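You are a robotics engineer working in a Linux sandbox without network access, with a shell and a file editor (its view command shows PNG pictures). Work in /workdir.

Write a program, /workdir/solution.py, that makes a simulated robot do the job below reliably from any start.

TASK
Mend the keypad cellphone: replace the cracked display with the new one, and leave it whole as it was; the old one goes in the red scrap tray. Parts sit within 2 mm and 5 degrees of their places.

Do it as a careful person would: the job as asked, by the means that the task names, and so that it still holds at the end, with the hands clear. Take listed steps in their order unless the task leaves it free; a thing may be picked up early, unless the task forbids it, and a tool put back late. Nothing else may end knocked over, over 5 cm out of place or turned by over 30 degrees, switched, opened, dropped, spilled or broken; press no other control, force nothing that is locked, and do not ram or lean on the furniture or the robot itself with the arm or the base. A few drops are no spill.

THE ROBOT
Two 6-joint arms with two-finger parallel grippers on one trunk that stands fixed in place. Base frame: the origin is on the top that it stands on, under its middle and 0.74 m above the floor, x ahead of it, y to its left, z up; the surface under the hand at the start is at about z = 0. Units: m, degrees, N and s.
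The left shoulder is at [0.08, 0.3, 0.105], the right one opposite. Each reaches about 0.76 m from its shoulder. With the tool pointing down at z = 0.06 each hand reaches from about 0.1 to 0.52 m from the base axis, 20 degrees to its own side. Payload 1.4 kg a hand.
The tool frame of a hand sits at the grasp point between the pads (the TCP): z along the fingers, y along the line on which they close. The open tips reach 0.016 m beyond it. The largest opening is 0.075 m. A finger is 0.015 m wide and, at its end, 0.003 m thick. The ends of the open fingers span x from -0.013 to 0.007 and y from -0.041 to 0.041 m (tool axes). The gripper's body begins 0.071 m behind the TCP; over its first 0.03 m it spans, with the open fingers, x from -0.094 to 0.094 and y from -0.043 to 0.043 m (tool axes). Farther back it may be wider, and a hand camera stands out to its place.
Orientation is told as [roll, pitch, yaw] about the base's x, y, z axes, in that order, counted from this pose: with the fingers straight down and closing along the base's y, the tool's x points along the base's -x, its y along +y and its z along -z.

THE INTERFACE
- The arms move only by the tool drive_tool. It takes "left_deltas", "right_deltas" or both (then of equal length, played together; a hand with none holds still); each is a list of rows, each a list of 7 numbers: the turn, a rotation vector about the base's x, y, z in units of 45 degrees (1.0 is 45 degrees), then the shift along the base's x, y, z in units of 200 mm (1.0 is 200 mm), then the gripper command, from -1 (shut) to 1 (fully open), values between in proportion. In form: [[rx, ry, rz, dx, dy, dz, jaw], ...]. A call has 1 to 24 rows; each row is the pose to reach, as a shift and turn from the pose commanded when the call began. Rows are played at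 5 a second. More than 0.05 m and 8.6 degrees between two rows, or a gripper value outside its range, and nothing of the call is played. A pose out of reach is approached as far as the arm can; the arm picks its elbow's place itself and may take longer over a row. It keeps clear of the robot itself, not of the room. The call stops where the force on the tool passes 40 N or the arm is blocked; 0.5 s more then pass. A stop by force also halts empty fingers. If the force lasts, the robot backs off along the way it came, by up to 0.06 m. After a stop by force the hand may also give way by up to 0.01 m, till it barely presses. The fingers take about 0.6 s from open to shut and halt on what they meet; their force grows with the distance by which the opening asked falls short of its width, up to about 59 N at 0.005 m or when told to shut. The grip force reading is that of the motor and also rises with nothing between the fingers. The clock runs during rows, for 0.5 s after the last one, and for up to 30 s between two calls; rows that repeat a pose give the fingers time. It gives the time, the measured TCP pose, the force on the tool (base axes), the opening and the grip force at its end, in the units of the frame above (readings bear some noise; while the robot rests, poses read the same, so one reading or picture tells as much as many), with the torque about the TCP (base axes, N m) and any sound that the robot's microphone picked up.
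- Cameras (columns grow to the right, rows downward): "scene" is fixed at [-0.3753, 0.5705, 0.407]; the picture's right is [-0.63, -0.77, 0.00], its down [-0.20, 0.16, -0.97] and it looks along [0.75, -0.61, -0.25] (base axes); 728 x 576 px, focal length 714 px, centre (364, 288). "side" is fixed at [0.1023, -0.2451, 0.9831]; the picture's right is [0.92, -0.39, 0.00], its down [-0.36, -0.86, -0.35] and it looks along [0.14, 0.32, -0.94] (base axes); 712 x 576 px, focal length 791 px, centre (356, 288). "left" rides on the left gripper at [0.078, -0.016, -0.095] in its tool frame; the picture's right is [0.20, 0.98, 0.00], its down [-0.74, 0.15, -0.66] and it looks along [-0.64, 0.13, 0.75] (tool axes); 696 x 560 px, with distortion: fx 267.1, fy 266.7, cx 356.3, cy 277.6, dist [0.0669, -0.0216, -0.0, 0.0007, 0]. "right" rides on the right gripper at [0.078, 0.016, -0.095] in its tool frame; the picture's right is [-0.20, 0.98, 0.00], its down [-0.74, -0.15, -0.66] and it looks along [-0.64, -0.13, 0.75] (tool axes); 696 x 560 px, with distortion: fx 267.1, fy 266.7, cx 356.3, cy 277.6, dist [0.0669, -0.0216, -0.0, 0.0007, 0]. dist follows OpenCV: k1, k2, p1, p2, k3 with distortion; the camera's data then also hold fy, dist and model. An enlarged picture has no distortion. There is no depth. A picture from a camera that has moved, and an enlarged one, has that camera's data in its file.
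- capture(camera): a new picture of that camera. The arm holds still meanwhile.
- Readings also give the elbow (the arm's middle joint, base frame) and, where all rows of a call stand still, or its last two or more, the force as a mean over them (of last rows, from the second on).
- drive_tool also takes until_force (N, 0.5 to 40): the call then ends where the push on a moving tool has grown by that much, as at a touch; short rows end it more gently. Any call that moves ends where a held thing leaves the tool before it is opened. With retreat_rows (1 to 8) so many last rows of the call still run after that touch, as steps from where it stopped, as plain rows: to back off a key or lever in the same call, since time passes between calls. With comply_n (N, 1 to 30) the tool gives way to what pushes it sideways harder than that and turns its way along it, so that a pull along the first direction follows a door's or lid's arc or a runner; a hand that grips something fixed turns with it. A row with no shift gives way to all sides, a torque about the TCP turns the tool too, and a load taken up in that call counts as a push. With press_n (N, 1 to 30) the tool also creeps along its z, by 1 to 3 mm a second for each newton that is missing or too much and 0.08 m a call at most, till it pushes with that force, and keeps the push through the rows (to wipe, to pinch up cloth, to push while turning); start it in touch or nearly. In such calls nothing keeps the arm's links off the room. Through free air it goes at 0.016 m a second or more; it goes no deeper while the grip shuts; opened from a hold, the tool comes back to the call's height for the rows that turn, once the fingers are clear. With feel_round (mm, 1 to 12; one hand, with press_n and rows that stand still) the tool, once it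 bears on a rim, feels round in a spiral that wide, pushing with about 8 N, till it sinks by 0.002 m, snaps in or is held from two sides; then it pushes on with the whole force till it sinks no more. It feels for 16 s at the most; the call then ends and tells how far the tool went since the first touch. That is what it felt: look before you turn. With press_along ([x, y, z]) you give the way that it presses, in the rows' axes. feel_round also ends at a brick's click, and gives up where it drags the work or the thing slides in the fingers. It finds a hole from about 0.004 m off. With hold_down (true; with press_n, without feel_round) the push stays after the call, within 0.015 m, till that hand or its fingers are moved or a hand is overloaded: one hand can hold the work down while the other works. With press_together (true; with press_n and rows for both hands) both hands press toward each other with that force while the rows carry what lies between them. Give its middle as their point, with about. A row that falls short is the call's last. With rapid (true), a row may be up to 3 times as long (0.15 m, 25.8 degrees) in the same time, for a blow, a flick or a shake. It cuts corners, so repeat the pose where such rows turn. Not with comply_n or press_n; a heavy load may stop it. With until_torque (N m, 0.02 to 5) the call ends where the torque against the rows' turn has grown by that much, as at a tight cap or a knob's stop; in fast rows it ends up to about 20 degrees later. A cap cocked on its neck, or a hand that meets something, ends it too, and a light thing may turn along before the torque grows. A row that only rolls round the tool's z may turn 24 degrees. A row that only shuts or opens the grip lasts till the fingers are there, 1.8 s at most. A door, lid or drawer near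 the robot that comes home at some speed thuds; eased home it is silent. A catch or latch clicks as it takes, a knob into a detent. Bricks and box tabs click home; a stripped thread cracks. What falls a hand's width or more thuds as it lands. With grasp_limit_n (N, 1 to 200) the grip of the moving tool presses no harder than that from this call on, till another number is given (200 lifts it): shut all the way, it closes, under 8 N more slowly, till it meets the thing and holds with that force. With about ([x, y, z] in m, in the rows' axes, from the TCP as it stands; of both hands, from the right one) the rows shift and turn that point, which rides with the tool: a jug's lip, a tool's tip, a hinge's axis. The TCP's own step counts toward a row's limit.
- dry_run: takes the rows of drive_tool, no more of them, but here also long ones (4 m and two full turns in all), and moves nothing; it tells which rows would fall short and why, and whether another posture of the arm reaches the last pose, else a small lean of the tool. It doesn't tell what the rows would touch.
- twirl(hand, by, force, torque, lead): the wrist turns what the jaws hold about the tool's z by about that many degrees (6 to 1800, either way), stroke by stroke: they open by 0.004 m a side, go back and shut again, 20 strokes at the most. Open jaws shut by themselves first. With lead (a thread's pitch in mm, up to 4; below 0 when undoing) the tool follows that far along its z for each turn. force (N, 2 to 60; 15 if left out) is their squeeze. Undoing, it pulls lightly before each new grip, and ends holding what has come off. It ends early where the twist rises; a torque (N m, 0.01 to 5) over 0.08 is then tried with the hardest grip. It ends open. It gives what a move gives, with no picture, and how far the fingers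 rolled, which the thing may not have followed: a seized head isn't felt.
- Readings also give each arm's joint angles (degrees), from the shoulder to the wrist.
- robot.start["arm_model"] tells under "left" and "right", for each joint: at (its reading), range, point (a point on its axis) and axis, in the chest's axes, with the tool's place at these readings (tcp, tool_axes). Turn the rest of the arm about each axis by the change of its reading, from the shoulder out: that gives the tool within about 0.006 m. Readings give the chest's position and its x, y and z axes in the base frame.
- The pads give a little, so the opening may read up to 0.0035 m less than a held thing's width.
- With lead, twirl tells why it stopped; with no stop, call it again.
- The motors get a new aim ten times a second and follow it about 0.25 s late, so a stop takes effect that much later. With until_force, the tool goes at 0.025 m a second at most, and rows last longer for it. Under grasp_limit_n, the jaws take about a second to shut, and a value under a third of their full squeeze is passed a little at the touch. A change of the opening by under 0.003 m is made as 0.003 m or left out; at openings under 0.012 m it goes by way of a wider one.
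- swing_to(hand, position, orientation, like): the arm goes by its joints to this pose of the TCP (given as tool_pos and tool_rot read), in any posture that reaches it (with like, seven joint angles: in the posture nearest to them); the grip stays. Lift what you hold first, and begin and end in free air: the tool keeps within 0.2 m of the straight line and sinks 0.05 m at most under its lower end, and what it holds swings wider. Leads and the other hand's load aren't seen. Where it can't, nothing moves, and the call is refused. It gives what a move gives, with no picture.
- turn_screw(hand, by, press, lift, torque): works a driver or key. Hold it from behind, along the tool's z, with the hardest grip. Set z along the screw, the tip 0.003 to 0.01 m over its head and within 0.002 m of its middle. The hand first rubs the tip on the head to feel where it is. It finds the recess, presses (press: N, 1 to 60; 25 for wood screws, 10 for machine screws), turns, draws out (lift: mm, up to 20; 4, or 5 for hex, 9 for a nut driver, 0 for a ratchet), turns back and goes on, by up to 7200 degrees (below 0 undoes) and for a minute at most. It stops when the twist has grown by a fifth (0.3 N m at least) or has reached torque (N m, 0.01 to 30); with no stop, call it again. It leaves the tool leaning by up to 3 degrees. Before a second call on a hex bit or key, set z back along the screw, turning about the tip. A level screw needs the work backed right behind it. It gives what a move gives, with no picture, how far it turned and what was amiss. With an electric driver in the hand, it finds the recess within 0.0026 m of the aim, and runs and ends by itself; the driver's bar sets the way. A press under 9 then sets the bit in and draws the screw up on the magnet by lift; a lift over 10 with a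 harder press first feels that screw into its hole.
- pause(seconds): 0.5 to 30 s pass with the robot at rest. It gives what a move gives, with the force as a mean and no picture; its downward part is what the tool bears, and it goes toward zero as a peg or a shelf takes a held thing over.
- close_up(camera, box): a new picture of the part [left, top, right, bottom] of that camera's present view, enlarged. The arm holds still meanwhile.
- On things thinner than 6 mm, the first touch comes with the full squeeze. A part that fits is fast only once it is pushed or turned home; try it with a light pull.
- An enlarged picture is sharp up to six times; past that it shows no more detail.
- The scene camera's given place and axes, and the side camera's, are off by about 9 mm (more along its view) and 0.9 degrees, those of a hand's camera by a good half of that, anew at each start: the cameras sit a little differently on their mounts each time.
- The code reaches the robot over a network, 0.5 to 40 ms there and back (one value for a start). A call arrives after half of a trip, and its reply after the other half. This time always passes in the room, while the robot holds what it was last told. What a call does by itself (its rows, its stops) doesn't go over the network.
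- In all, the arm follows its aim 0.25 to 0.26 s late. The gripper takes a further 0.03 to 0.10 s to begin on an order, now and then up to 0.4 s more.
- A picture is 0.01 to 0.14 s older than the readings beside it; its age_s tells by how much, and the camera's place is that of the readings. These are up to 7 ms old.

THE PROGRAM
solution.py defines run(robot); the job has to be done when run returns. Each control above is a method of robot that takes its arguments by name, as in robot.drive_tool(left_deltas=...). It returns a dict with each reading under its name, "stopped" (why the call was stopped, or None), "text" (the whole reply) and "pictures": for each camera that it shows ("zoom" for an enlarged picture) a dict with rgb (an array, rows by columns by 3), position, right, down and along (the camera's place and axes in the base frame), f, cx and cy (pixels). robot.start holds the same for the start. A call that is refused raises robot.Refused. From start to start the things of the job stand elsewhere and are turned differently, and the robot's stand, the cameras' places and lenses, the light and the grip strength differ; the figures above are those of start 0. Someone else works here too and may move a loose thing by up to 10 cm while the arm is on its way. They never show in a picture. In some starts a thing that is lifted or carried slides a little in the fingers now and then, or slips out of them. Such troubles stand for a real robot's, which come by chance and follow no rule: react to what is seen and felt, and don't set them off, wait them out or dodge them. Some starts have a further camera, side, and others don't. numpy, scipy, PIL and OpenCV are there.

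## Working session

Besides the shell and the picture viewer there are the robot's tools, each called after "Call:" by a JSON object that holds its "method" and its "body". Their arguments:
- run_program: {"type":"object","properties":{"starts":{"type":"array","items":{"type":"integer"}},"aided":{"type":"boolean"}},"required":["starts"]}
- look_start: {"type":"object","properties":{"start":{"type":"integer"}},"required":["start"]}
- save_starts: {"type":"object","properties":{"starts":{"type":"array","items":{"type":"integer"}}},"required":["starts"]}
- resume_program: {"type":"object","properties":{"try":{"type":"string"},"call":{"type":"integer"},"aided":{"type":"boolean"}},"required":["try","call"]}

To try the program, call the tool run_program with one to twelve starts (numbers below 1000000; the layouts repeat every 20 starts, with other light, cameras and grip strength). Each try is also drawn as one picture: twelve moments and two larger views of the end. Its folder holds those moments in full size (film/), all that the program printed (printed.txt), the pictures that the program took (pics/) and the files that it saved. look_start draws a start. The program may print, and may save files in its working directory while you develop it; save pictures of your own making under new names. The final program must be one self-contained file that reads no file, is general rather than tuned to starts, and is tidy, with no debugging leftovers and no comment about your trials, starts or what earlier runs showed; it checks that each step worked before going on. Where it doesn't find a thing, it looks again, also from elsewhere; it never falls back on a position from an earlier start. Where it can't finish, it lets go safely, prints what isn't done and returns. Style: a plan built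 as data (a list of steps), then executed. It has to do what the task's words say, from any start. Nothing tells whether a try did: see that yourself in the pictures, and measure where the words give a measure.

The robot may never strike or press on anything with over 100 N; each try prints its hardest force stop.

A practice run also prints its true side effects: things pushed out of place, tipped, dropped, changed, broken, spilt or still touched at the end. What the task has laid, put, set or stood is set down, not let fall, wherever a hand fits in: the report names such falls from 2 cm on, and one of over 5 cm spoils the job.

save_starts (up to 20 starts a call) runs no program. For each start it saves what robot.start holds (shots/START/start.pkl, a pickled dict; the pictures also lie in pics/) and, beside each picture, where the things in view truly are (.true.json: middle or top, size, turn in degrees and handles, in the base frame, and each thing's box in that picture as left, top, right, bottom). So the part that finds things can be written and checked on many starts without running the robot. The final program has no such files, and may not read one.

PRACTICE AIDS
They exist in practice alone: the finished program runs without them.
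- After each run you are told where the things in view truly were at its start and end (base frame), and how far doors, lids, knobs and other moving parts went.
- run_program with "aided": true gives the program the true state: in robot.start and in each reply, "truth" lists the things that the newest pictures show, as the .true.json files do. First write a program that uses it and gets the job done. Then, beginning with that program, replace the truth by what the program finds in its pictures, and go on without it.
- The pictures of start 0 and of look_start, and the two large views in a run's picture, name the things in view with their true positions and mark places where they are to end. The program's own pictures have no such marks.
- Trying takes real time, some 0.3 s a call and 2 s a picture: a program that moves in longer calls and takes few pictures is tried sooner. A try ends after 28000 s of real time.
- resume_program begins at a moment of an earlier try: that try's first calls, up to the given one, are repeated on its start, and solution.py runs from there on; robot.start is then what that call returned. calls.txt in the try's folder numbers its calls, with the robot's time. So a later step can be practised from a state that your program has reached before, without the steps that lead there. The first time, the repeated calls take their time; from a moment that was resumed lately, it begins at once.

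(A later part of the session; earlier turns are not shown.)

```bash
cd /workdir && head -c 29000 src/f_job.py
```

```text
# ----------------------------------------------------------------------------------------- skills

# How far a thing may be from where it is expected: shifts along and turns about its axes.
ROUGH, CLOSE = (10, 10, 10, 4, 4, 8), (3, 3, 3, 1.5, 1.5, 2)
SEEN = 0.5  # the share of its edges by which a thing is known where it is expected
BEARINGS = {"left": (5, -25, -55, -75, 35, 60), "right": (5, 30, 55, 75, -20)}


class Repair:
    """The arms, what is known of the bench, and the skills that the plan is made of."""

    def __init__(self, robot):
        self.troubles = Trouble, robot.Refused
        self.arms = self.left, self.right = Arm(robot, "left"), Arm(robot, "right")
        inside, self.new = phone_parts()
        self.parts = {part.name: part for part in (*inside, self.new)}
        self.phone = Thing("phone", vice(), (188, 88, 40), sure=0.6)
        self.assemble(inside)
        self.ribs = Thing("ribbed rest", ribbed_rest(), (150, 220, RIB_TOP), symmetric=True)
        self.tray = Thing("scrap tray", scrap_tray(), (130, 100, 25), symmetric=True)
        self.stand = Thing("spare part's rest", spare_rest(), (80, 70, 16), symmetric=True)
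        self.fixtures = [self.phone, self.ribs, self.tray, self.stand]

    def assemble(self, parts):
        """Keep which parts are in the phone, and what it looks like with them."""
        self.inside = parts
        self.phone.shape = sum((part.shape.placed(part.seat) for part in parts), vice())

    def use(self, arm):
        """Clear the bench for one arm."""
        for other in self.arms:
            if other is not arm:
                other.park()
        return arm

    def holder(self, part):
        return next((arm for arm in self.arms if arm.part is part), None)

    # Looking

    def view(self, arm, thing, margin):
        """A close view of a thing; it also tells anew how the hand holds its part."""
        points = apply(thing.frame, cuboid(thing.size, margin))
        if not arm.part:
            return arm.look(points)
        held = arm.tool @ arm.hold
        view = arm.look(np.r_[points, apply(held, cuboid(arm.part.size, 6))])
        fit = view.search(arm.part.shape, held, 12, CLOSE, turn=30, count=2)
        if fit.share < SEEN:
            raise Lost(arm.part, "is not seen in the hand")
        arm.hold = inv(arm.tool) @ fit.frame
        return view.behind(arm.part.shape.placed(fit.frame))

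    def note(self, arm, thing, fit):
        """Keep where a thing was seen; a fixture also shows the arm where the bench is."""
        thing.note(arm.level(fit.frame) if thing in self.fixtures and fit.share > thing.sure else fit.frame)

    def sight(self, arm, thing, span=0):
        """Note where a thing is that lies within a span of where it was."""
        view = self.view(arm, thing, span + 5)
        if span:
            fit = view.search(thing.shape, thing.frame, span, ROUGH, turn=15 if thing in self.fixtures else 180)
        else:
            fit = view.track(thing.shape, thing.frame, CLOSE)
        if fit.share < SEEN or fit.count < 20:
            raise Lost(thing)
        self.note(arm, thing, fit)

    def spot(self, arm, thing):
        """The best fit of a thing in a whole picture, checked in an enlarged one."""
        whole, bench = arm.look(), on_bench(arm.tool @ DOWN)
        heights = (0,) if thing in self.fixtures else (0, 14, 28)
        fit = max((whole.search(thing.shape, bench @ pose(z=z), 200, ROUGH) for z in heights), key=lambda fit: fit.merit)
        if fit.share > 0.25:
            fit = arm.look(apply(fit.frame, cuboid(thing.size, 20))).search(thing.shape, fit.frame, 15, ROUGH)
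        return fit if -35 < fit.frame[2, 3] < 60 and fit.frame[2, 2] > 0.87 and fit.count > 40 else Fit(None, 0, 0)

    def find(self, thing, arms, first=()):
        """Look for a thing from one viewpoint after another, until it shows itself clearly."""
        sightings = []
        for arm, bearing in (*first, *((arm, bearing) for arm in arms for bearing in BEARINGS[arm.side])):
            self.use(arm).overlook(bearing)
            sightings.append((arm, self.spot(arm, thing)))
            if sightings[-1][1].share > thing.sure:
                break
        arm, fit = max(sightings, key=lambda sighting: sighting[1].share)
        if fit.share < thing.sure - 0.08:
            raise Trouble(f"the {thing.name} is not found")
        self.note(arm, thing, fit)

    def find_again(self, thing):
        """Look for a thing around where it was, and then over the whole bench."""
        near = min(self.arms, key=lambda arm: norm(arm.tool[:2, 3] - thing.frame[:2, 3]))
        bearings = near.polar(thing.frame)[0] + np.array([0, -25, 25])
        self.find(thing, self.arms, [(near, bearing) for bearing in bearings if near.outward * bearing > -80])

    def calibrate(self):
        for arm in self.arms:
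            arm.calibrate()

    def inspect(self, arm, thing, span):
        """Look at a thing from as near above it as the hand can get."""
        bearing, radius = arm.polar(thing.frame)
        self.use(arm).overlook(bearing, min(radius, 410))
        self.sight(arm, thing, span)

    def survey(self):
        """Find the fixtures, and bring the arms' readings into line at one that both can see."""
        left, right = self.arms
        self.find(self.tray, [right])
        self.find(self.stand, [right])
        self.inspect(right, self.stand, span=40)
        as_right_reads = self.stand.frame[:3, 3]
        self.find(self.ribs, [left])
        self.find(self.phone, [left])
        cover = self.inside[-1]  # it tells the phone's ends apart better than the vice does
        cover.frame = self.phone.frame @ cover.seat
        self.inspect(left, cover, span=30)
        self.phone.frame = cover.frame @ inv(cover.seat)
        self.inspect(left, self.stand, span=80)
        shift = self.stand.frame[:3, 3] - as_right_reads
        right.shift, self.tray.frame = right.shift + shift, pose(*shift) @ self.tray.frame
        self.new.frame = self.stand.frame @ pose(z=PEDESTAL_TOP)
        with contextlib.suppress(Lost):  # if it is gone, it is looked for when it is needed
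            self.sight(left, self.new, span=20)

    # Places

    def clear(self, part, spot, gap):
        """Whether there is room for a part and the fingers beside it, short of the leaflet and off the mast."""
        room = (part.size[0], part.size[1] + 30, 0)
        corners = apply(spot, cuboid(room))
        loose = [other for other in self.parts.values() if other is not part and other not in self.inside]
        return (corners[:, 0].max() < self.phone.frame[0, 3] + 50 and corners[:, 0].min() > 100
                and norm(spot[:2, 3]) > 170
                and all(clearance(spot, room, thing.frame, thing.size) > gap for thing in self.fixtures + loose))

    @staticmethod
    def handy(arm, tool):
        return arm.polar(tool)[1] > 170 and arm.reaches(pose(z=25) @ tool, margin=8)

    def suits(self, part, arm, grip, headroom=6):
        """Whether a hand can work with a grip; the left must reach the seat, its camera over the keypad end."""
        misses = [offset(grip @ pose(z=TIPS), part.grip(turn) @ pose(z=TIPS))
                  for turn in ((0,) if arm is self.left else (0, 180))]
        return (any((abs(miss) < (6, 4, 4, 6, 16, 6)).all() for miss in misses)
                and (arm is self.right or arm.reaches(pose(z=headroom) @ self.phone.frame @ part.seat @ grip)))

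    def good_grips(self, part, arm):
        grips = [grip for grip in part.grips() if self.suits(part, arm, grip, headroom=20)]
        if not grips:
            raise Trouble("the phone is out of reach")
        return grips

    def free_spot(self, giver, taker):
        """A clear place on the bench where one hand can lay its part and the other can take it.

        The middle of the bench is best kept for passing parts from hand to hand.
        """
        part, yaw, grips = giver.part, heading(self.phone.frame), self.good_grips(giver.part, taker)[:2]
        middle = np.mean([giver.chain.foot, taker.chain.foot], 0) + (200, 0)
        spots = [(norm(middle - (x, y)) + abs(turn) / 3, x, y, turn) for x in range(120, 400, 10)
                 for y in range(-560, 570, 10) for turn in (0, 45, -45, 90, -90, 135, -135, 180)]
        for gap, (_, x, y, turn) in itertools.product((18, 8), sorted(spots)):
            spot = pose(x, y, yaw=yaw + turn)
            if (self.clear(part, spot, gap) and self.handy(giver, spot @ inv(giver.hold))
                    and any(self.handy(taker, spot @ grip) for grip in grips)):
                return spot
        raise Trouble(f"there is no free place for the {part.name}")

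    # Taking

    def close_in(self, arm, thing, tool, height):
        """Bring the hand to a height above a pose in a thing's frame, looking on the way."""
        self.use(arm).travel(thing.frame @ tool)
        self.sight(arm, thing, span=60)
        if not arm.reaches(thing.frame @ tool):
            raise Trouble(f"the {thing.name} is out of the {arm.side} hand's reach")
        arm.travel(thing.frame @ tool)
        arm.move(thing.frame @ pose(z=height) @ tool)
        self.sight(arm, thing, span=10)

    def grasp(self, arm, part, grip, thing, place):
        """Shut the fingers on a part that lies at a place in a thing's frame."""
        self.use(arm).rise()
        opening = arm.opening = part.width + part.room[0]

        def miss():
            return offset(inv(thing.frame @ place) @ arm.tool @ pose(z=TIPS), grip @ pose(z=TIPS))

        self.close_in(arm, thing, place @ grip, 16)
        height = 6
        for _ in range(24):
            borne = arm.approach(thing.frame @ place @ pose(z=height) @ grip)
            self.sight(arm, thing)
            x, y, z, *turn = miss()
            if abs(x) > 1.5 or abs(y) > part.room[0] / 4 or norm(turn) > 1.3:
                height = 6 if borne else height
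                continue
            if part.shallow:
                low = arm.touch(z + 6)
            else:
                height, low = 0, -0.9 < z < (part.size[2] - part.tips[1] if borne else 0.9)
            if not low:
                continue
            arm.jaws(0, sink=1.2 * part.shallow, grasp_limit_n=part.squeeze)
            good = abs(arm.gap + 1 - part.width) < 1.5 and miss()[2] > part.tips[0] - part.tips[1] + 0.9
            empty = arm.gap < part.width - 6
            if good or empty:
                part.frame = thing.frame @ place
                self.assemble([other for other in self.inside if other is not part])
            if good:
                arm.part, arm.hold = part, inv(arm.tool) @ part.frame
                return
            arm.jaws(opening)
            if empty:
                raise Lost(part, "was not between the fingers")
        raise Trouble(f"the {part.name} cannot be gripped well")

    def lift(self, arm):
        arm.lift(16)
        arm.part.frame = arm.tool @ arm.hold
        self.view(arm, arm.part, 6)

    def take_out(self, part):
        self.grasp(self.left, part, self.good_grips(part, self.left)[0], self.phone, part.seat)
        self.lift(self.left)

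    def pick_up(self, part, wanted):
        """Take a part from where it lies: with the wanted hand and grip if that can be, or else with any."""
        ways = [(wanted, grip) for grip in self.good_grips(part, wanted)]
        ways += [(arm, grip) for grip in part.grips() for arm in sorted(self.arms, key=lambda arm: arm.polar(part.frame)[1])]
        for arm, grip in ways:
            if arm.reaches(pose(z=16) @ part.frame @ grip, margin=5):
                self.grasp(arm, part, grip, part, np.eye(4))
                return self.lift(arm)
        raise Trouble(f"the {part.name} lies out of reach")

    def obtain(self, part, wanted):
        """Get a part into a hand, from wherever it is."""
        for _ in range(8):
            holder = self.holder(part)
            if holder is wanted and self.suits(part, holder, inv(holder.hold)):
                return
            if holder:
                self.lay(holder, wanted)
            elif part in self.inside:
                self.take_out(part)
            else:
                self.pick_up(part, wanted)
        raise Trouble(f"the {part.name} cannot be brought to the {wanted.side} hand")

    # Leaving

    @staticmethod
    def release(arm, room):
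        part, arm.part = arm.part, None
        part.frame = arm.tool @ arm.hold
        arm.jaws(part.width + room)
        arm.lift(18)

    def set_down(self, arm):
        part = arm.part
        if not arm.touch(70):
            raise Trouble(f"the {part.name} meets nothing to stand on")
        arm.glide([2 * UP] * 2)  # the fingers would drag what they press on
        self.release(arm, 12)
        self.sight(arm, part, span=10)

    def lay(self, arm, taker):
        """Lay the held part on the bench, within a hand's reach."""
        tool = self.free_spot(arm, taker) @ inv(arm.hold)
        self.use(arm).travel(tool)
        arm.move(pose(z=15) @ tool)
        self.set_down(arm)

    def lay_on(self, arm, support, place):
        """Lay the held part at a place in the frame of a support."""
        self.close_in(arm, support, place @ inv(arm.hold), 30)
        arm.move(support.frame @ pose(z=8) @ place @ inv(arm.hold))
        support.shape.solids += arm.part.shape.placed(place).solids  # from now on it hides some of the support
        self.set_down(arm)

    def put_aside(self, part, rank=None):
        """Lay a part on the row of ribs with this rank from the farthest, or else on the bench."""
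        arm = self.left
        self.obtain(part, arm)
        if rank is not None:
            row = sorted(RIB_ROWS, key=lambda y: -arm.polar(self.ribs.frame @ pose(y=y))[1])[rank]
            for yaw in (0, 180):
                place = pose(0, row, RIB_TOP - part.hollow, yaw=yaw)
                if self.handy(arm, self.ribs.frame @ place @ inv(arm.hold)):
                    return self.lay_on(arm, self.ribs, place)
        self.lay(arm, arm)

    def in_tray(self, part):
        if part in self.inside or self.holder(part):
            return False
        x, y, z = apply(inv(self.tray.frame), part.frame[:3, 3])
        return abs(x) < 50 and abs(y) < 38 and z < 15

    def discard(self, part):
        if self.in_tray(part):
            return
        places = [pose(x, y, TRAY_FLOOR, yaw=yaw) for x, y in ((0, 0), *slab(50, 20)) for yaw in (0, 180)]

        def within_reach(arm, grip):
            return [place for place in places if self.handy(arm, self.tray.frame @ place @ grip)]

        arm = self.left if within_reach(self.left, part.grip()) else self.right
        self.obtain(part, arm)
        self.lay_on(arm, self.tray, (within_reach(arm, inv(arm.hold)) or places)[0])
        if not self.in_tray(part):
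            raise Trouble(f"the {part.name} is not in the tray")

    # Fitting

    def misfit(self, part):
        """How far the ends of the held part are to the side of its seat, and how far it is above it."""
        self.sight(self.left, self.phone)
        x, y, z, _, _, yaw = offset(inv(self.phone.frame @ part.seat) @ self.left.tool @ self.left.hold)
        return np.hypot(x, abs(y) + np.radians(abs(yaw)) * part.size[0] / 3), z

    def guide_in(self, part):
        """Line the held part up over its seat and lower it, again and again until its guides take it."""
        arm, phone = self.left, self.phone
        self.close_in(arm, phone, part.seat @ inv(arm.hold), part.guides + 10)
        touches = 0
        for attempt in range(30):
            if not self.suits(part, arm, inv(arm.hold)):
                raise Trouble(f"the {part.name} has shifted in the fingers")
            arm.approach(phone.frame @ pose(z=part.guides + 1.5) @ part.seat @ inv(arm.hold))
            aside, height = self.misfit(part)
            if aside < 0.6 + 0.03 * attempt:
                arm.touch(height + 6)
                if self.misfit(part)[1] < (0.55 + 0.08 * touches) * part.guides:  # the fingers may bear first
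                    return
                touches += 1
        raise Trouble(f"the {part.name} does not go into its seat")

    def seated(self, part):
        """Whether a part that has been let go lies in its seat."""
        view = self.view(self.left, self.phone, 5)
        fit = view.track(part.shape, self.phone.frame @ part.seat, CLOSE)
        base = view.behind(part.shape.placed(fit.frame)).track(self.phone.shape, self.phone.frame, CLOSE)
        if min(fit.share, base.share) < SEEN:
            raise Lost(part)
        part.frame, self.phone.frame = fit.frame, base.frame
        corners = cuboid(part.size)[::2]
        off = apply(inv(base.frame @ part.seat) @ fit.frame, corners) - corners
        return norm(off[:, :2], axis=1).max() < 1.8 and off[:, 2].max() < 0.7 * part.guides

    def put_in(self, part):
        arm = self.left
        self.obtain(part, arm)
        self.guide_in(part)
        arm.sounds = ""
        if part.clicks:
            arm.drive(np.zeros((15, 6)), press_n=25, press_along=[0, 0, -1])
        self.release(arm, part.room[1])
        if not self.seated(part):
            raise Trouble(f"the {part.name} is not in its seat")
        if part.clicks and arm.sounds.rfind("snap") <= arm.sounds.rfind("pop"):
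            raise Trouble(f"the {part.name} did not click home")
        self.assemble([*self.inside, part])

    # Ending

    def withdraw(self):
        for arm in self.arms:
            arm.park()

    def recover(self, trouble):
        """Get the hands off the bench, and look for what went missing."""
        for arm in self.arms:
            arm.rise()
        if isinstance(trouble, Lost):
            holder = self.holder(trouble.thing)
            if holder:
                self.lay(holder, holder)
            else:
                self.find_again(trouble.thing)

    def carry_out(self, skill, *details):
        """Do a step, starting it afresh when something goes wrong; give the last trouble if it stays undone."""
        trouble = None
        for _ in range(7):
            try:
                if trouble:
                    self.recover(trouble)
                getattr(self, skill)(*(self.parts.get(detail, detail) for detail in details))
                return None
            except self.troubles as caught:
                trouble = caught
        return trouble

    def give_up(self):
        """Put down what is held, on a free place or else where it is, and get the hands clear."""
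        for arm in self.arms:
            for put_down in (functools.partial(self.lay, taker=arm), self.set_down):
                with contextlib.suppress(*self.troubles):
                    if arm.part:
                        put_down(arm)
        with contextlib.suppress(*self.troubles):
            self.withdraw()


PLAN = [
    ("calibrate",),
    ("survey",),
    ("put_aside", "back cover", 0),
    ("put_aside", "battery", 2),
    ("put_aside", "chassis"),
    ("put_aside", "board", 1),
    ("discard", "cracked display"),
    ("put_in", "new display"),
    ("put_in", "board"),
    ("put_in", "chassis"),
    ("put_in", "battery"),
    ("put_in", "back cover"),
    ("withdraw",),
]


def run(robot):
    repair = Repair(robot)
    for done, step in enumerate(PLAN):
        trouble = repair.carry_out(*step)
        if trouble:
            repair.give_up()
            print(f"Stopped: {trouble}. Not done:", ", ".join(" ".join(rest[:2]) for rest in PLAN[done:]))
            return
    print("The new display is in, the phone is whole again, and the cracked display lies in the scrap tray.")
```

```bash
cd /workdir && cat dev/debug.py dev/mk.sh dev/digest.py dev/fits.py dev/rep.py; ls runs/024_start46; ls runs | tail -30
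```

```text
# ---- development only
import pickle, time, sys, traceback, os
np.set_printoptions(precision=2, suppress=True, linewidth=220)
_log = open('log.txt', 'w'); _D = dict(n=0, calls=0, depth=0, R=None, pic=None, truth=None, t=0); _fits = []
def six(T): return np.r_[T[:3, 3], Rotation.from_matrix(T[:3, :3]).as_euler('xyz', degrees=True)]
def f6(v): return '[' + ' '.join(f'{x:.2f}' for x in v) + ']'
def LOG(*a): print(f"{_D['calls']:4d}", *a, file=_log, flush=True)
def _name(shape):
    R = _D['R']
    for t in ([*R.parts.values(), *R.fixtures] if R else []):
        if t.shape is shape: return t.name
    return f'shape{len(shape.points)}'
class _Robot:
    def __init__(s, robot): s._r = robot; s.start = robot.start; s.Refused = robot.Refused
    def __getattr__(s, k):
        def call(**kw):
            r = getattr(s._r, k)(**kw); _D['calls'] += 1; _D['t'] = r.get('t', _D['t'])
            if r.get('truth'): _D['truth'] = r['truth']
            if k == 'drive_tool':
                side = 'left' if 'left_deltas' in kw else 'right'; rows = kw[side + '_deltas']; last = np.array(rows[-1])
                R = _D['R']; T = pose(*np.multiply(r[side + '_tool_pos'], 1000), *r[side + '_tool_rot']); T = getattr(R, side).corrected(T) if R else T; rel = ''
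                if R and R.phone.frame is not None:
                    arm = R.left if side == 'left' else R.right
                    if arm.part is not None and norm(T[:2, 3] - R.phone.frame[:2, 3]) < 40:
                        rel = 'SEAT ' + f6(six(inv(R.phone.frame @ arm.part.seat) @ T @ DOWN @ arm.hold))
                extra = [l for l in r['text'].split('\n') if l and not l.startswith(('left', 'right', 't:', 'chest', 'stops so far'))]
                LOG(f"   {side[0]} {len(rows)}x{f6(np.r_[last[3:6] * 200, last[:3] * 45])}", {a: b for a, b in kw.items() if 'deltas' not in a} or '', rel or 'T ' + f6(six(T)),
                    'F', r[side + '_contact_force'], f"gap {r[side + '_finger_gap'] * 1000:.1f}", (r['stopped'] or '').replace('the force on the tool changed by as much as until_force', 'touch')[:110], extra or '')
            elif 'pictures' in r and r['pictures']:
                p = list(r['pictures'].values())[0]; _D['pic'] = _D['calls']
                cv2.imwrite(f"q{_D['calls']:04d}.jpg", p['rgb'][:, :, ::-1], [cv2.IMWRITE_JPEG_QUALITY, 97, cv2.IMWRITE_JPEG_SAMPLING_FACTOR, cv2.IMWRITE_JPEG_SAMPLING_FACTOR_444])
                _D['lens'] = {a: b for a, b in p.items() if a != 'rgb'}
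            return r
        return call
def _wrap_fit(name):
    plain = getattr(View, name)
    def method(self, shape, guess, *a, **kw):
        _D['depth'] += 1; t0 = time.process_time()
        try: fit = plain(self, shape, guess, *a, **kw)
        finally: _D['depth'] -= 1
        if not _D['depth']:
            LOG(f"  {name} q{_D['pic']} {_name(shape)} {fit.share:.2f}/{fit.count} moved {f6(six(inv(guess) @ fit.frame))} at {f6(six(fit.frame))} {time.process_time() - t0:.1f}s")
            R = _D['R']
            _fits.append(dict(pic=_D['pic'], lens=_D['lens'], camera=self.camera, blinds=self.blinds.solids, name=_name(shape), shape=vars(shape), guess=guess, frame=fit.frame, share=fit.share, count=fit.count, kind=name, args=a, kw=kw,
                              step=_D.get('step'), inside=[p.name for p in R.inside], tools=[x.tool for x in R.arms], held=[x.part and x.part.name for x in R.arms]))
        return fit
    setattr(View, name, method)
_wrap_fit('track'); _wrap_fit('search')
def _state(R):
    return dict(arms=[{k: (v.name if isinstance(v, Thing) else v) for k, v in vars(a).items() if k not in ('robot', 'chain')} | {'chain': vars(a.chain)} for a in R.arms],
                things={t.name: {k: v for k, v in vars(t).items() if k in ('frame', 'seat')} for t in [*R.parts.values(), *R.fixtures]}, inside=[p.name for p in R.inside])
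def _restore(R, S):
    for a, d in zip(R.arms, S['arms']):
        vars(a.chain).update(d.pop('chain')); vars(a).update(d); a.part = R.parts.get(a.part)
    for t in [*R.parts.values(), *R.fixtures]: vars(t).update(S['things'][t.name])
    R.assemble([R.parts[n] for n in S['inside']])
def _wrap_skill(name):
    plain = getattr(Repair, name)
    def method(self, *a, **kw):
        top = not _D.get('in'); _D['in'] = _D.get('in', 0) + 1; _D['R'] = self
        text = name + ' ' + ' '.join(getattr(x, 'name', getattr(x, 'side', '')) for x in a if not isinstance(x, np.ndarray))
        if top: _D['step'] = text; pickle.dump(_state(self), open(f"state{_D['calls']}.pkl", 'wb'))
        LOG('==' if top else '--', text, f"t={_D['t']}")
        try: return plain(self, *a, **kw)
        except Trouble as e:
            if not getattr(e, 'told', 0): e.told = 1; LOG('!!', repr(e)); print(_D['calls'], _D['step'], '!!', e)
            raise
        finally:
            _D['in'] -= 1
            if top and _D['truth']: LOG('truth', '; '.join(f"{t['name']} {(np.array(t['centre']) * 1000).round(1).tolist()} {t.get('yaw')} {t.get('tilt')}" for t in _D['truth'] if t['name'] not in ('leaflet', 'scrap')))
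    setattr(Repair, name, method)
for _n in vars(Repair).copy():
    if not _n.startswith('_') and _n not in ('assemble', 'carry_out', 'view', 'sight', 'clear', 'handy', 'good_grips', 'note', 'use', 'suits', 'spot', 'holder', 'release', 'in_tray', 'misfit', 'close_in', 'lift', 'obtain', 'set_down'): _wrap_skill(_n)
_misfit = Repair.misfit
def _m(self, part):
    r = _misfit(self, part); LOG('MISS', part.name, f6(offset(inv(self.phone.frame @ part.seat) @ self.left.tool @ self.left.hold)), 'hold', f6(offset(inv(self.left.hold), part.grip()))); return r
Repair.misfit = _m
_seated = Repair.seated
def _s(self, part):
    r = _seated(self, part); LOG('SEATED', part.name, r, f6(offset(inv(self.phone.frame @ part.seat) @ part.frame))); return r
Repair.seated = _s
_lift = Repair.lift
def _l(self, arm):
    _lift(self, arm); LOG('HOLD', arm.part.name, f6(offset(inv(arm.hold), arm.part.grip())), 'tilt', f6(arm.tilt), 'shift', f6(arm.shift))
Repair.lift = _l
_run = run
def run(robot):
    t0 = time.process_time()
    try:
        RESUME = globals().get('RESUME')
        if RESUME:
            S = pickle.load(open(RESUME[0], 'rb')); _D['calls'] = int(RESUME[0].split('state')[-1][:-4])
            robot.start = {**pickle.load(open('/workdir/shots/0/start.pkl', 'rb')), **{k: v for k, v in robot.start.items() if k != 'pictures'}}
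            init = Repair.__init__
            def again(self, r): init(self, r); _restore(self, S)
            Repair.__init__ = again; del PLAN[:RESUME[1]]
        _run(_Robot(robot))
    except Exception as e:
        LOG(traceback.format_exc()); print('FAILED', _D['calls'], _D.get('step'), repr(e))
    pickle.dump(_fits, open('fits.pkl', 'wb')); print(f"calls {_D['calls']} t {_D['t']} cpu {time.process_time() - t0:.0f}")
#!/bin/bash
cd /workdir; cat src/[a-y]_*.py dev/debug.py "$@" > solution.py; python3 -m py_compile solution.py && wc -l solution.py
#!/usr/bin/env python3
import sys,re,glob,numpy as np
names={'new display':'new display','board':'long green board','chassis':'grey chassis','battery':'white battery','back cover':'red back cover'}
for d in sorted(sum((glob.glob(f'/workdir/runs/{a}_start*') for a in sys.argv[1:]),[]),key=lambda s:(s.split('_start')[0],int(s.split('start')[1]))):
    L=open(d+'/log.txt').read().split('\n'); g=[]; gi=[]; cur=None; seat=[]; tr=[]; step=''; minsh={}; first={}; last={}; tilt={}; F=0
    for l in L:
        w=l.split()
        if len(w)<2: continue
        if w[1]=='==': step=' '.join(w[2:-1])
        if w[1]=='--':
            if w[2]=='grasp': g.append(0); cur=g
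            elif w[2]=='guide_in': gi.append([0,0]); cur=gi
            else: cur=None
        if w[1]=='HOLD': cur=None; m=re.search(r'tilt \[(\S+) (\S+)',l); tilt=m and np.hypot(float(m[1]),float(m[2]))
        if w[1] in 'lr' and w[2].startswith('10x') and cur is g and 'grasp_limit' not in l: g[-1]+=1
        if w[1] in 'lr' and w[2].startswith('10x') and cur is gi: gi[-1][0]+=1
        if w[1]=='MISS' and cur is gi: gi[-1][1]+=1
        if w[1]=='SEATED': v=np.array(re.search(r'\[(.*)\]',l)[1].split(),float); seat.append(f"{np.hypot(*v[:2]):.1f}/{v[2]:.1f}"+('' if 'True' in l else '!'))
        if w[1]=='!!': tr.append(f"{w[0]}:{l.split('(',1)[1][5:-2]}")
        if w[1] in('track','search') and step not in('survey','recover','calibrate'):
            m=re.search(r'q\d+ (.*) ([\d.]+)/(\d+) moved',l); k=m[1].split()[0][:4]; minsh[k]=min(minsh.get(k,1),float(m[2]))
        if w[1]=='truth':
            for n,t in names.items():
                m=re.search(t+r' \[(.*?)\] (\S+) (\S+?)(;|$)',l)
                if m and step=='put_in '+n: last[n]=(np.array(m[1].split(','),float),float(m[2]),m[3])
            m=re.search(r'red back cover \[(.*?)\]',l)
            if m and 'ph' not in first: first['ph']=np.array(m[1].split(','),float)*[1,1,0]
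    bad=[]
    for n,want in (('new display',(0,-18,25)),('board',(0,0,28.5)),('chassis',(0,0,30.7)),('battery',(0,-2.5,34)),('back cover',(0,0,35))):
        if n in last and 'ph' in first:
            e=last[n][0]-first['ph']-want
            if abs(e).max()>1.1 or abs(last[n][1]+90)>1.1 or last[n][2] not in('0','0.0'): bad.append(f"{n}{e.round(1).tolist()}{last[n][1:]}")
        elif 'ph' in first: bad.append(n+' unseen')
    print(d.split('/')[-1][4:].replace('start',''),f"tilt {tilt:.0f}" if tilt else '','grasp',*g,'| guide',*[f"{a}+{b-a}" for a,b in gi],'| seat',*seat,'| low',*[f"{k}{v*100:.0f}" for k,v in minsh.items() if v<0.68],'|',*bad,*tr)
#!/usr/bin/env python3
# usage: fits.py RUN cols width pic[:name]...   draws the recorded fits
exec(open('/workdir/dev/new.py').read())
def load(run): return pickle.load(open(f'/workdir/runs/{run}/fits.pkl','rb'))
def view_of(run,f):
    im=cv2.imread(f"/workdir/runs/{run}/q{f['pic']:04d}.jpg")[:,:,::-1]; b=Shape(); b.solids=f['blinds']
    return View({**f['lens'],'rgb':im},f['camera'],b)
def shape_of(f): s=Shape(); vars(s).update(f['shape']); return s
if __name__=='__main__':
    ims=[]; run=None
    for a in sys.argv[3:]:
        if '_start' in a: run=a; F=load(run); continue
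        pic,_,name=a.partition(':'); fs=[f for f in F if f['pic']==int(pic) and name in f['name']]
        ims.append(draw(view_of(run,fs[0]),[(shape_of(f),f['frame'],view_of(run,f)) for f in fs],crop=bool(name)))
    import os; os.path.exists('/workdir/v/a.png') and os.remove('/workdir/v/a.png')
    mont('/workdir/v/a.png',int(sys.argv[1]),int(sys.argv[2]),ims)
def rep(f,a,b):
    f='/workdir/'+f; s=open(f).read(); assert s.count(a)==1,(f,s.count(a),a); open(f,'w').write(s.replace(a,b))
def cut(f,a,b,new):
    f='/workdir/'+f; s=open(f).read(); i=s.index(a); j=s.index(b,i) if b else len(s); open(f,'w').write(s[:i]+new+s[j:])
calls.txt
film
film.png
fits.pkl
log.txt
pics
printed.txt
q0002.jpg
q0004.jpg
q0007.jpg
q0008.jpg
q0010.jpg
q0011.jpg
q0013.jpg
q0014.jpg
q0016.jpg
q0017.jpg
q0019.jpg
q0020.jpg
q0022.jpg
q0026.jpg
q0027.jpg
q0029.jpg
q0030.jpg
q0032.jpg
q0034.jpg
q0035.jpg
q0037.jpg
q0039.jpg
q0040.jpg
q0042.jpg
q0045.jpg
q0047.jpg
q0049.jpg
q0052.jpg
q0056.jpg
q0059.jpg
q0066.jpg
q0070.jpg
q0073.jpg
q0075.jpg
q0077.jpg
q0080.jpg
q0084.jpg
q0087.jpg
q0094.jpg
q0098.jpg
q0101.jpg
q0103.jpg
q0105.jpg
q0108.jpg
q0117.jpg
q0120.jpg
q0123.jpg
q0125.jpg
q0127.jpg
q0132.jpg
q0136.jpg
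q0139.jpg
q0146.jpg
q0150.jpg
q0153.jpg
q0155.jpg
q0157.jpg
q0160.jpg
q0169.jpg
q0174.jpg
q0177.jpg
q0179.jpg
q0181.jpg
q0183.jpg
q0186.jpg
q0189.jpg
q0191.jpg
q0192.jpg
q0194.jpg
q0195.jpg
q0197.jpg
q0198.jpg
q0201.jpg
q0202.jpg
q0204.jpg
q0205.jpg
q0207.jpg
q0208.jpg
q0210.jpg
q0211.jpg
q0214.jpg
q0215.jpg
q0217.jpg
q0218.jpg
q0220.jpg
q0221.jpg
q0223.jpg
q0224.jpg
q0226.jpg
q0229.jpg
q0236.jpg
q0241.jpg
q0244.jpg
q0246.jpg
q0248.jpg
q0250.jpg
q0252.jpg
q0255.jpg
q0258.jpg
q0261.jpg
q0263.jpg
q0265.jpg
q0267.jpg
q0269.jpg
q0272.jpg
q0275.jpg
q0279.jpg
q0282.jpg
q0284.jpg
q0286.jpg
q0291.jpg
q0295.jpg
q0298.jpg
q0300.jpg
q0302.jpg
q0304.jpg
q0307.jpg
q0310.jpg
q0313.jpg
q0316.jpg
q0318.jpg
q0320.jpg
q0322.jpg
q0325.jpg
q0328.jpg
q0331.jpg
q0333.jpg
q0335.jpg
q0337.jpg
q0339.jpg
q0342.jpg
q0346.jpg
q0350.jpg
q0353.jpg
q0355.jpg
q0357.jpg
q0359.jpg
q0362.jpg
q0366.jpg
q0369.jpg
q0371.jpg
q0373.jpg
q0376.jpg
q0379.jpg
q0383.jpg
q0386.jpg
q0388.jpg
q0390.jpg
q0392.jpg
q0395.jpg
q0399.jpg
q0402.jpg
q0404.jpg
q0406.jpg
q0408.jpg
q0411.jpg
q0415.jpg
solution.py
state0.pkl
state117.pkl
state146.pkl
state189.pkl
state224.pkl
state236.pkl
state275.pkl
state310.pkl
state346.pkl
state35.pkl
state37.pkl
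state379.pkl
state4.pkl
state40.pkl
state415.pkl
state66.pkl
state94.pkl
020_start22
020_start23
020_start24
020_start25
020_start28
020_start33
020_start34
020_start35
020_start38
020_start39
021_start39
022_start39
023_start28
023_start33
023_start35
023_start39
023_start48
023_start54
024_start40
024_start41
024_start42
024_start43
024_start44
024_start45
024_start46
024_start47
024_start49
024_start50
024_start51
024_start52
```

```bash
cd /workdir && ls runs/024_start46/* | head -30; head -c 9000 runs/024_start46/log.txt 2>/dev/null || find runs/024_start46 -name log.txt
```

```text
runs/024_start46/calls.txt
runs/024_start46/film.png
runs/024_start46/fits.pkl
runs/024_start46/log.txt
runs/024_start46/printed.txt
runs/024_start46/q0002.jpg
runs/024_start46/q0004.jpg
runs/024_start46/q0007.jpg
runs/024_start46/q0008.jpg
runs/024_start46/q0010.jpg
runs/024_start46/q0011.jpg
runs/024_start46/q0013.jpg
runs/024_start46/q0014.jpg
runs/024_start46/q0016.jpg
runs/024_start46/q0017.jpg
runs/024_start46/q0019.jpg
runs/024_start46/q0020.jpg
runs/024_start46/q0022.jpg
runs/024_start46/q0026.jpg
runs/024_start46/q0027.jpg
runs/024_start46/q0029.jpg
runs/024_start46/q0030.jpg
runs/024_start46/q0032.jpg
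runs/024_start46/q0034.jpg
runs/024_start46/q0035.jpg
runs/024_start46/q0037.jpg
runs/024_start46/q0039.jpg
runs/024_start46/q0040.jpg
runs/024_start46/q0042.jpg
runs/024_start46/q0045.jpg
   0 == calibrate  t=0
   1    l 6x[-69.50 3.80 17.90 0.60 0.50 -0.40]  T [331.20 297.90 129.20 -0.40 0.20 0.40] F [2.8, -0.8, 0.5] gap 75.0  
   2   track q2 shape96 1.00/84 moved [-1.93 0.73 -3.30 0.21 0.19 0.05] at [333.14 298.67 132.48 -179.39 -0.39 -179.65] 0.0s
   3    r 6x[-69.70 -3.50 -0.90 -0.50 0.50 0.60]  T [329.10 -299.70 128.80 0.40 0.40 -0.60] F [4.1, 0.1, 0.8] gap 75.0  
   4   track q4 shape96 1.00/84 moved [3.13 -1.48 -3.56 -0.21 -0.18 0.20] at [325.98 -301.17 132.38 179.39 -0.22 179.20] 0.0s
   4 truth new display [227.0, 94.0, 14.0] -116.0 0; grey chassis [355.0, 160.0, 31.0] -90.0 0; red back cover [355.0, 160.0, 35.0] -90.0 0; ribbed parts rest [350.0, 385.0, 6.0] -90.0 0; spare part rest [227.0, 94.0, 6.0] -116.0 0; red scrap tray [415.0, -70.0, 13.0] -90.0 0
   4 == survey  t=3.7
   4 -- find scrap tray  t=3.7
   5    l 13x[-5.20 48.89 0.80 0.29 -0.36 -50.40]  T [324.20 348.20 129.40 -0.20 -0.20 -49.80] F [1.9, -1.5, 0.0] gap 75.0  
   6    r 16x[-0.03 23.13 1.20 -0.13 -0.58 65.60]  T [328.30 -277.10 131.30 0.10 -0.50 65.20] F [3.2, 0.1, 0.5] gap 75.0  
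   7   search q7 scrap tray 0.47/86 moved [-4.08 164.84 8.03 0.44 14.79 -158.30] at [176.95 -211.66 8.03 0.44 14.79 -93.10] 0.3s
   8   search q8 scrap tray 0.46/84 moved [-4.86 2.03 6.65 -0.94 -1.18 179.68] at [179.09 -208.77 15.71 -1.30 -15.97 86.57] 0.2s
   9    r 8x[-34.37 112.00 -1.30 -0.51 0.01 24.80]  T [292.00 -164.40 128.70 0.20 -0.10 89.90] F [0.4, -1.3, -1.0] gap 75.0  
  10   search q10 scrap tray 0.95/105 moved [120.53 -133.16 10.28 5.13 2.26 -179.37] at [425.37 -44.10 10.28 5.13 2.26 -89.47] 0.3s
  11   search q11 scrap tray 0.81/105 moved [1.77 -2.14 2.19 -0.00 -0.31 0.32] at [423.07 -45.97 12.20 5.13 1.92 -89.18] 0.4s
  11 -- find spare part's rest  t=13.5
  12    r 8x[37.07 -112.17 1.30 -0.14 -0.17 -24.90]  T [332.60 -277.70 133.91 4.46 1.73 66.07] F [2.1, 2.2, 1.1] gap 75.0  
  13   search q13 spare part's rest 0.43/100 moved [-37.51 75.31 0.35 1.22 -1.95 -65.94] at [248.55 -281.45 0.35 1.22 -1.95 0.13] 0.3s
  14   search q14 spare part's rest 0.44/95 moved [0.02 -0.02 -0.00 -0.72 -0.16 0.07] at [248.57 -281.46 0.35 0.50 -2.11 0.20] 0.3s
  15    r 8x[-38.67 112.60 -0.90 0.05 0.71 24.00]  T [295.20 -163.90 130.81 5.19 2.10 89.60] F [3.2, 1.6, 0.9] gap 75.0  
  16   search q16 spare part's rest 0.33/58 moved [90.27 -123.04 -2.62 11.50 1.25 82.93] at [418.87 -74.49 -2.62 11.50 1.25 172.52] 0.3s
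  17   search q17 spare part's rest 0.41/66 moved [6.64 -6.27 3.44 -11.51 3.10 7.70] at [413.13 -66.85 -0.64 0.07 2.75 -179.31] 0.2s
  18    r 8x[-80.23 84.97 2.20 0.12 -0.08 25.50]  T [214.70 -79.80 133.21 5.09 1.90 114.48] F [1.9, 1.4, -0.3] gap 75.0  
  19   search q19 spare part's rest 0.90/82 moved [202.30 -82.54 -23.27 3.40 -3.11 -142.83] at [205.99 138.52 -23.27 3.40 -3.11 -28.35] 0.3s
  20   search q20 spare part's rest 0.83/81 moved [2.71 -3.46 3.52 0.14 0.18 179.86] at [206.48 134.09 -19.82 -3.27 3.28 151.51] 0.2s
  20 -- inspect right spare part's rest t=22.1
  21    r 11x[-32.14 170.99 -0.20 1.71 -0.95 18.22]  T [183.30 102.80 158.70 5.78 -1.23 132.28] F [-1.9, -7.0, -2.9] gap 75.0  
  22   search q22 spare part's rest 0.73/100 moved [-1.21 -1.42 -7.66 4.31 -2.56 2.67] at [196.63 131.23 -7.66 4.31 -2.55 154.16] 0.2s
  22 -- find ribbed rest  t=25.5
  23    r 24x[158.23 -419.86 -1.93 -2.88 3.65 -75.96]  T [339.90 -330.30 161.59 6.70 3.92 58.26] F [3.8, 0.6, 0.6] gap 75.0  
  24    r 7x[-15.53 -29.92 -0.17 0.02 0.37 -6.51]  T [324.40 -359.60 160.69 7.10 4.02 51.77] F [3.6, 0.3, 1.1] gap 75.0  
  25    l 5x[4.87 -24.77 0.60 0.28 -0.04 -5.20]  T [329.00 323.40 131.00 0.20 -0.20 -55.10] F [-0.6, 0.6, 0.1] gap 75.0  
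  26   search q26 ribbed rest 0.96/224 moved [-30.44 59.25 0.90 -4.07 0.72 144.21] at [360.18 382.26 0.90 -4.07 0.72 89.11] 0.5s
  27   search q27 ribbed rest 0.98/228 moved [-0.02 0.00 0.11 0.03 0.02 0.01] at [360.16 382.24 1.02 -4.04 0.74 89.12] 0.5s
  27 -- find phone  t=34.6
  28    l 5x[0.07 0.03 -1.00 0.05 0.28 0.10]  T [328.70 323.30 129.91 -2.75 2.86 -55.17] F [1.5, 0.4, 1.8] gap 75.0  
  29   search q29 phone 0.63/336 moved [142.59 -74.63 7.79 -1.65 -0.26 -36.43] at [348.88 163.63 7.79 -1.65 -0.26 -91.60] 1.6s
  30   search q30 phone 0.79/316 moved [3.66 6.26 -8.09 3.07 1.50 1.59] at [354.80 159.76 -0.46 1.41 1.29 -90.06] 1.2s
  30 -- inspect left back cover t=37.2
  31    l 11x[23.09 -166.41 0.10 0.06 0.13 -31.02]  T [351.70 156.60 128.58 -4.42 2.63 -86.10] F [1.4, -0.2, 0.1] gap 75.0  
  32   search q32 back cover 0.98/162 moved [7.40 -3.56 -1.08 -2.34 -0.73 -0.68] at [348.23 149.49 30.11 -2.34 -0.73 -90.70] 0.4s
  32 -- inspect left spare part's rest t=43.0
  33    l 10x[-143.16 -17.35 -1.20 0.13 0.29 -21.26]  T [208.80 140.50 127.18 -5.28 2.93 -108.13] F [2.7, -1.2, 1.4] gap 75.0  
  34   search q34 spare part's rest 0.73/100 moved [-36.58 82.71 -34.47 1.14 -2.02 -1.36] at [205.75 48.86 -34.46 1.14 -2.02 153.02] 0.2s
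  35   search q35 new display 1.00/138 moved [8.76 -29.04 33.04 0.14 -0.11 90.01] at [217.56 78.99 45.04 0.14 -0.11 -117.04] 0.3s
  35 truth new display [227.0, 94.0, 14.0] -116.0 0; grey chassis [355.0, 160.0, 31.0] -90.0 0; red back cover [355.0, 160.0, 35.0] -90.0 0; spare part rest [227.0, 94.0, 6.0] -116.0 0; ribbed parts rest [350.0, 385.0, 6.0] -90.0 0; red scrap tray [415.0, -70.0, 13.0] -90.0 0
  35 == put_aside back cover  t=46.0
  35 -- take_out back cover t=46.0
  35 -- grasp left back cover phone t=46.0
  36    l 10x[140.21 9.23 -81.80 -4.48 -0.18 17.21]  T [330.50 151.80 87.30 -5.31 0.15 -89.73] F [-8.4, -4.2, 21.8] gap 54.0  
  37   search q37 phone 0.34/589 moved [47.04 11.03 1.81 4.74 3.57 0.85] at [357.47 101.96 0.90 2.39 2.86 -90.00] 1.3s
  37 !! Lost('the phone is not where it was')
  37 truth new display [227.0, 94.0, 14.0] -116.0 0; grey chassis [355.0, 160.0, 31.0] -90.0 0; red back cover [355.0, 160.0, 35.0] -90.0 0; spare part rest [227.0, 94.0, 6.0] -116.0 0; ribbed parts rest [350.0, 385.0, 6.0] -90.0 0; red scrap tray [415.0, -70.0, 13.0] -90.0 0
  37 == recover  t=49.2
  37 -- find_again phone t=49.2
  37 -- find phone   t=49.2
  38    l 6x[-31.41 22.47 74.70 3.36 -2.63 2.15]  T [317.00 169.50 152.80 0.63 2.29 -89.13] F [0.5, -0.5, -1.3] gap 55.0  
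  39   search q39 phone 0.69/645 moved [20.24 34.40 34.14 -0.03 -0.31 -1.85] at [351.71 149.79 34.14 -0.03 -0.31 -90.98] 1.7s
  40   search q40 phone 0.74/645 moved [-0.20 -0.15 0.00 0.15 0.30 0.22] at [351.56 149.99 34.14 0.12 -0.00 -90.75] 1.8s
  40 truth new display [227.0, 94.0, 14.0] -116.0 0; grey chassis [355.0, 160.0, 31.0] -90.0 0; red back cover [355.0, 160.0, 35.0] -90.0 0; spare part rest [227.0, 94.0, 6.0] -116.0 0; ribbed parts rest [350.0, 385.0, 6.0] -90.0 0; red scrap tray [415.0, -70.0, 13.0] -90.0 0
  40 == put_aside back cover  t=52.3
  40 -- take_out back cover t=52.3
  40 -- grasp left back cover phone t=52.3
  41    l 5x[34.32 -19.50 -38.72 -2.24 0.43 -1.75]  T [349.50 154.80 80.92 0.15 1.05 -89.87] F [-2.9, 2.5, -1.8] gap 55.0  
  42   search q42 phone 0.84/512 moved [-0.53 1.79 -0.28 0.13 -0.18 0.19] at [353.11 150.51 -0.28 0.13 -0.18 -90.56] 1.1s
  43    l 5x[3.43 -4.03 -1.22 -1.22 0.00 -0.75]  T [354.70 149.70 80.92 0.10 -0.18 -90.60] F [2.3, -1.6, 1.8] gap 55.0  
  44    l 5x[-1.77 1.07 -14.82 0.18 0.10 0.04]  T [352.70 150.70 67.42 0.10 -0.18 -90.60] F [0.9, -1.0, 0.8] gap 55.0  
  45   search q45 phone 0.87/479 moved [0.17 -0.24 0.61 0.06 0.04 0.00] at [352.69 150.61 0.61 0.06 0.04 -90.56] 0.9s
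  46    l 10x[-0.04 -0.07 -10.60 0.15 0.02 0.03]  T [353.40 150.70 55.91 -0.07 0.27 -90.72] F [1.2, -1.0, 0.7] gap 55.0  
  47   track q47 phone 0.88/450 moved [0.37 -0.06 -0.46 0.07 -0.01 -0.04] at [352.56 150.20 -0.46 0.07 -0.01 -90.59] 0.1s
  48    l 10x[-0.69 -0.31 -6.10 -0.21 -0.07 0.07]  T [352.30 151.00 49.97 -0.14 -0.02 -90.60] F [1.0, -1.1, 0.3] gap 55.0  
  49   track q49 phone 0.87/440 moved [-0.31 0.18 0.11 0.01 -0.03 0.14] at [352.67 150.51 0.11 0.01 -0.03 -90.46] 0.1s
  50    l 3x[0.00 0.00 -0.00 0.00 0.00 0.00] {'grasp_limit_n': 200} T [352.70 151.20 49.85 -0.05 -0.09 -90.60] F [1.9, -4.2, 4.9] gap 46.8  
  51    l 7x[-1.34 0.68 16.00 0.00 0.00 0.00]  SEAT [1.19 0.77 12.30 0.20 -0.30 -0.08] F [0.7, -0.3, -2.4] gap 46.8  ['heard: pop']
  52   search q52 back cover 0.98/133 moved [-0.28 -0.04 0.37 -0.12 0.21 0.00] at [353.38 149.61 43.88 0.08 -0.09 -90.54] 0.2s
  52 HOLD back cover [-0.46 0.04 -0.62 0.08 -0.30 -0.14] tilt [1.75 4.37 0.00] shift [0.00 0.00 -2.05]
  52 -- lay_on left ribbed rest t=71.4
  53    l 5x[0.00 0.00 3.85 -0.00 0.00 -0.00]  SEAT [0.61 0.69 16.88 -0.02 -0.09 -0.08] F [-0.3, -0.5, -3.2] gap 46.8  
  54    l 24x[69.53 164.84 -0.26 -7.59 5.54 132.68]  T [424.00 315.20 69.25 -0.00 -0.78 40.96] F [-1.6, 0.4, 0.1] gap 46.8  
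  55    l 14x[3.00 67.25 -0.09 -2.77 0.67 46.47]  T [422.90 381.80 65.65 0.47 -0.60 88.18] F [0.2, -0.1, -2.4] gap 46.8  
  56   search q56 back cover 0.97/134 moved [-0.06 0.07 0.04 0.32 0.12 0.08] at [422.75 382.30 47.42 0.72 -0.17 88.41] 0.1s
  56   search q56 rib
```

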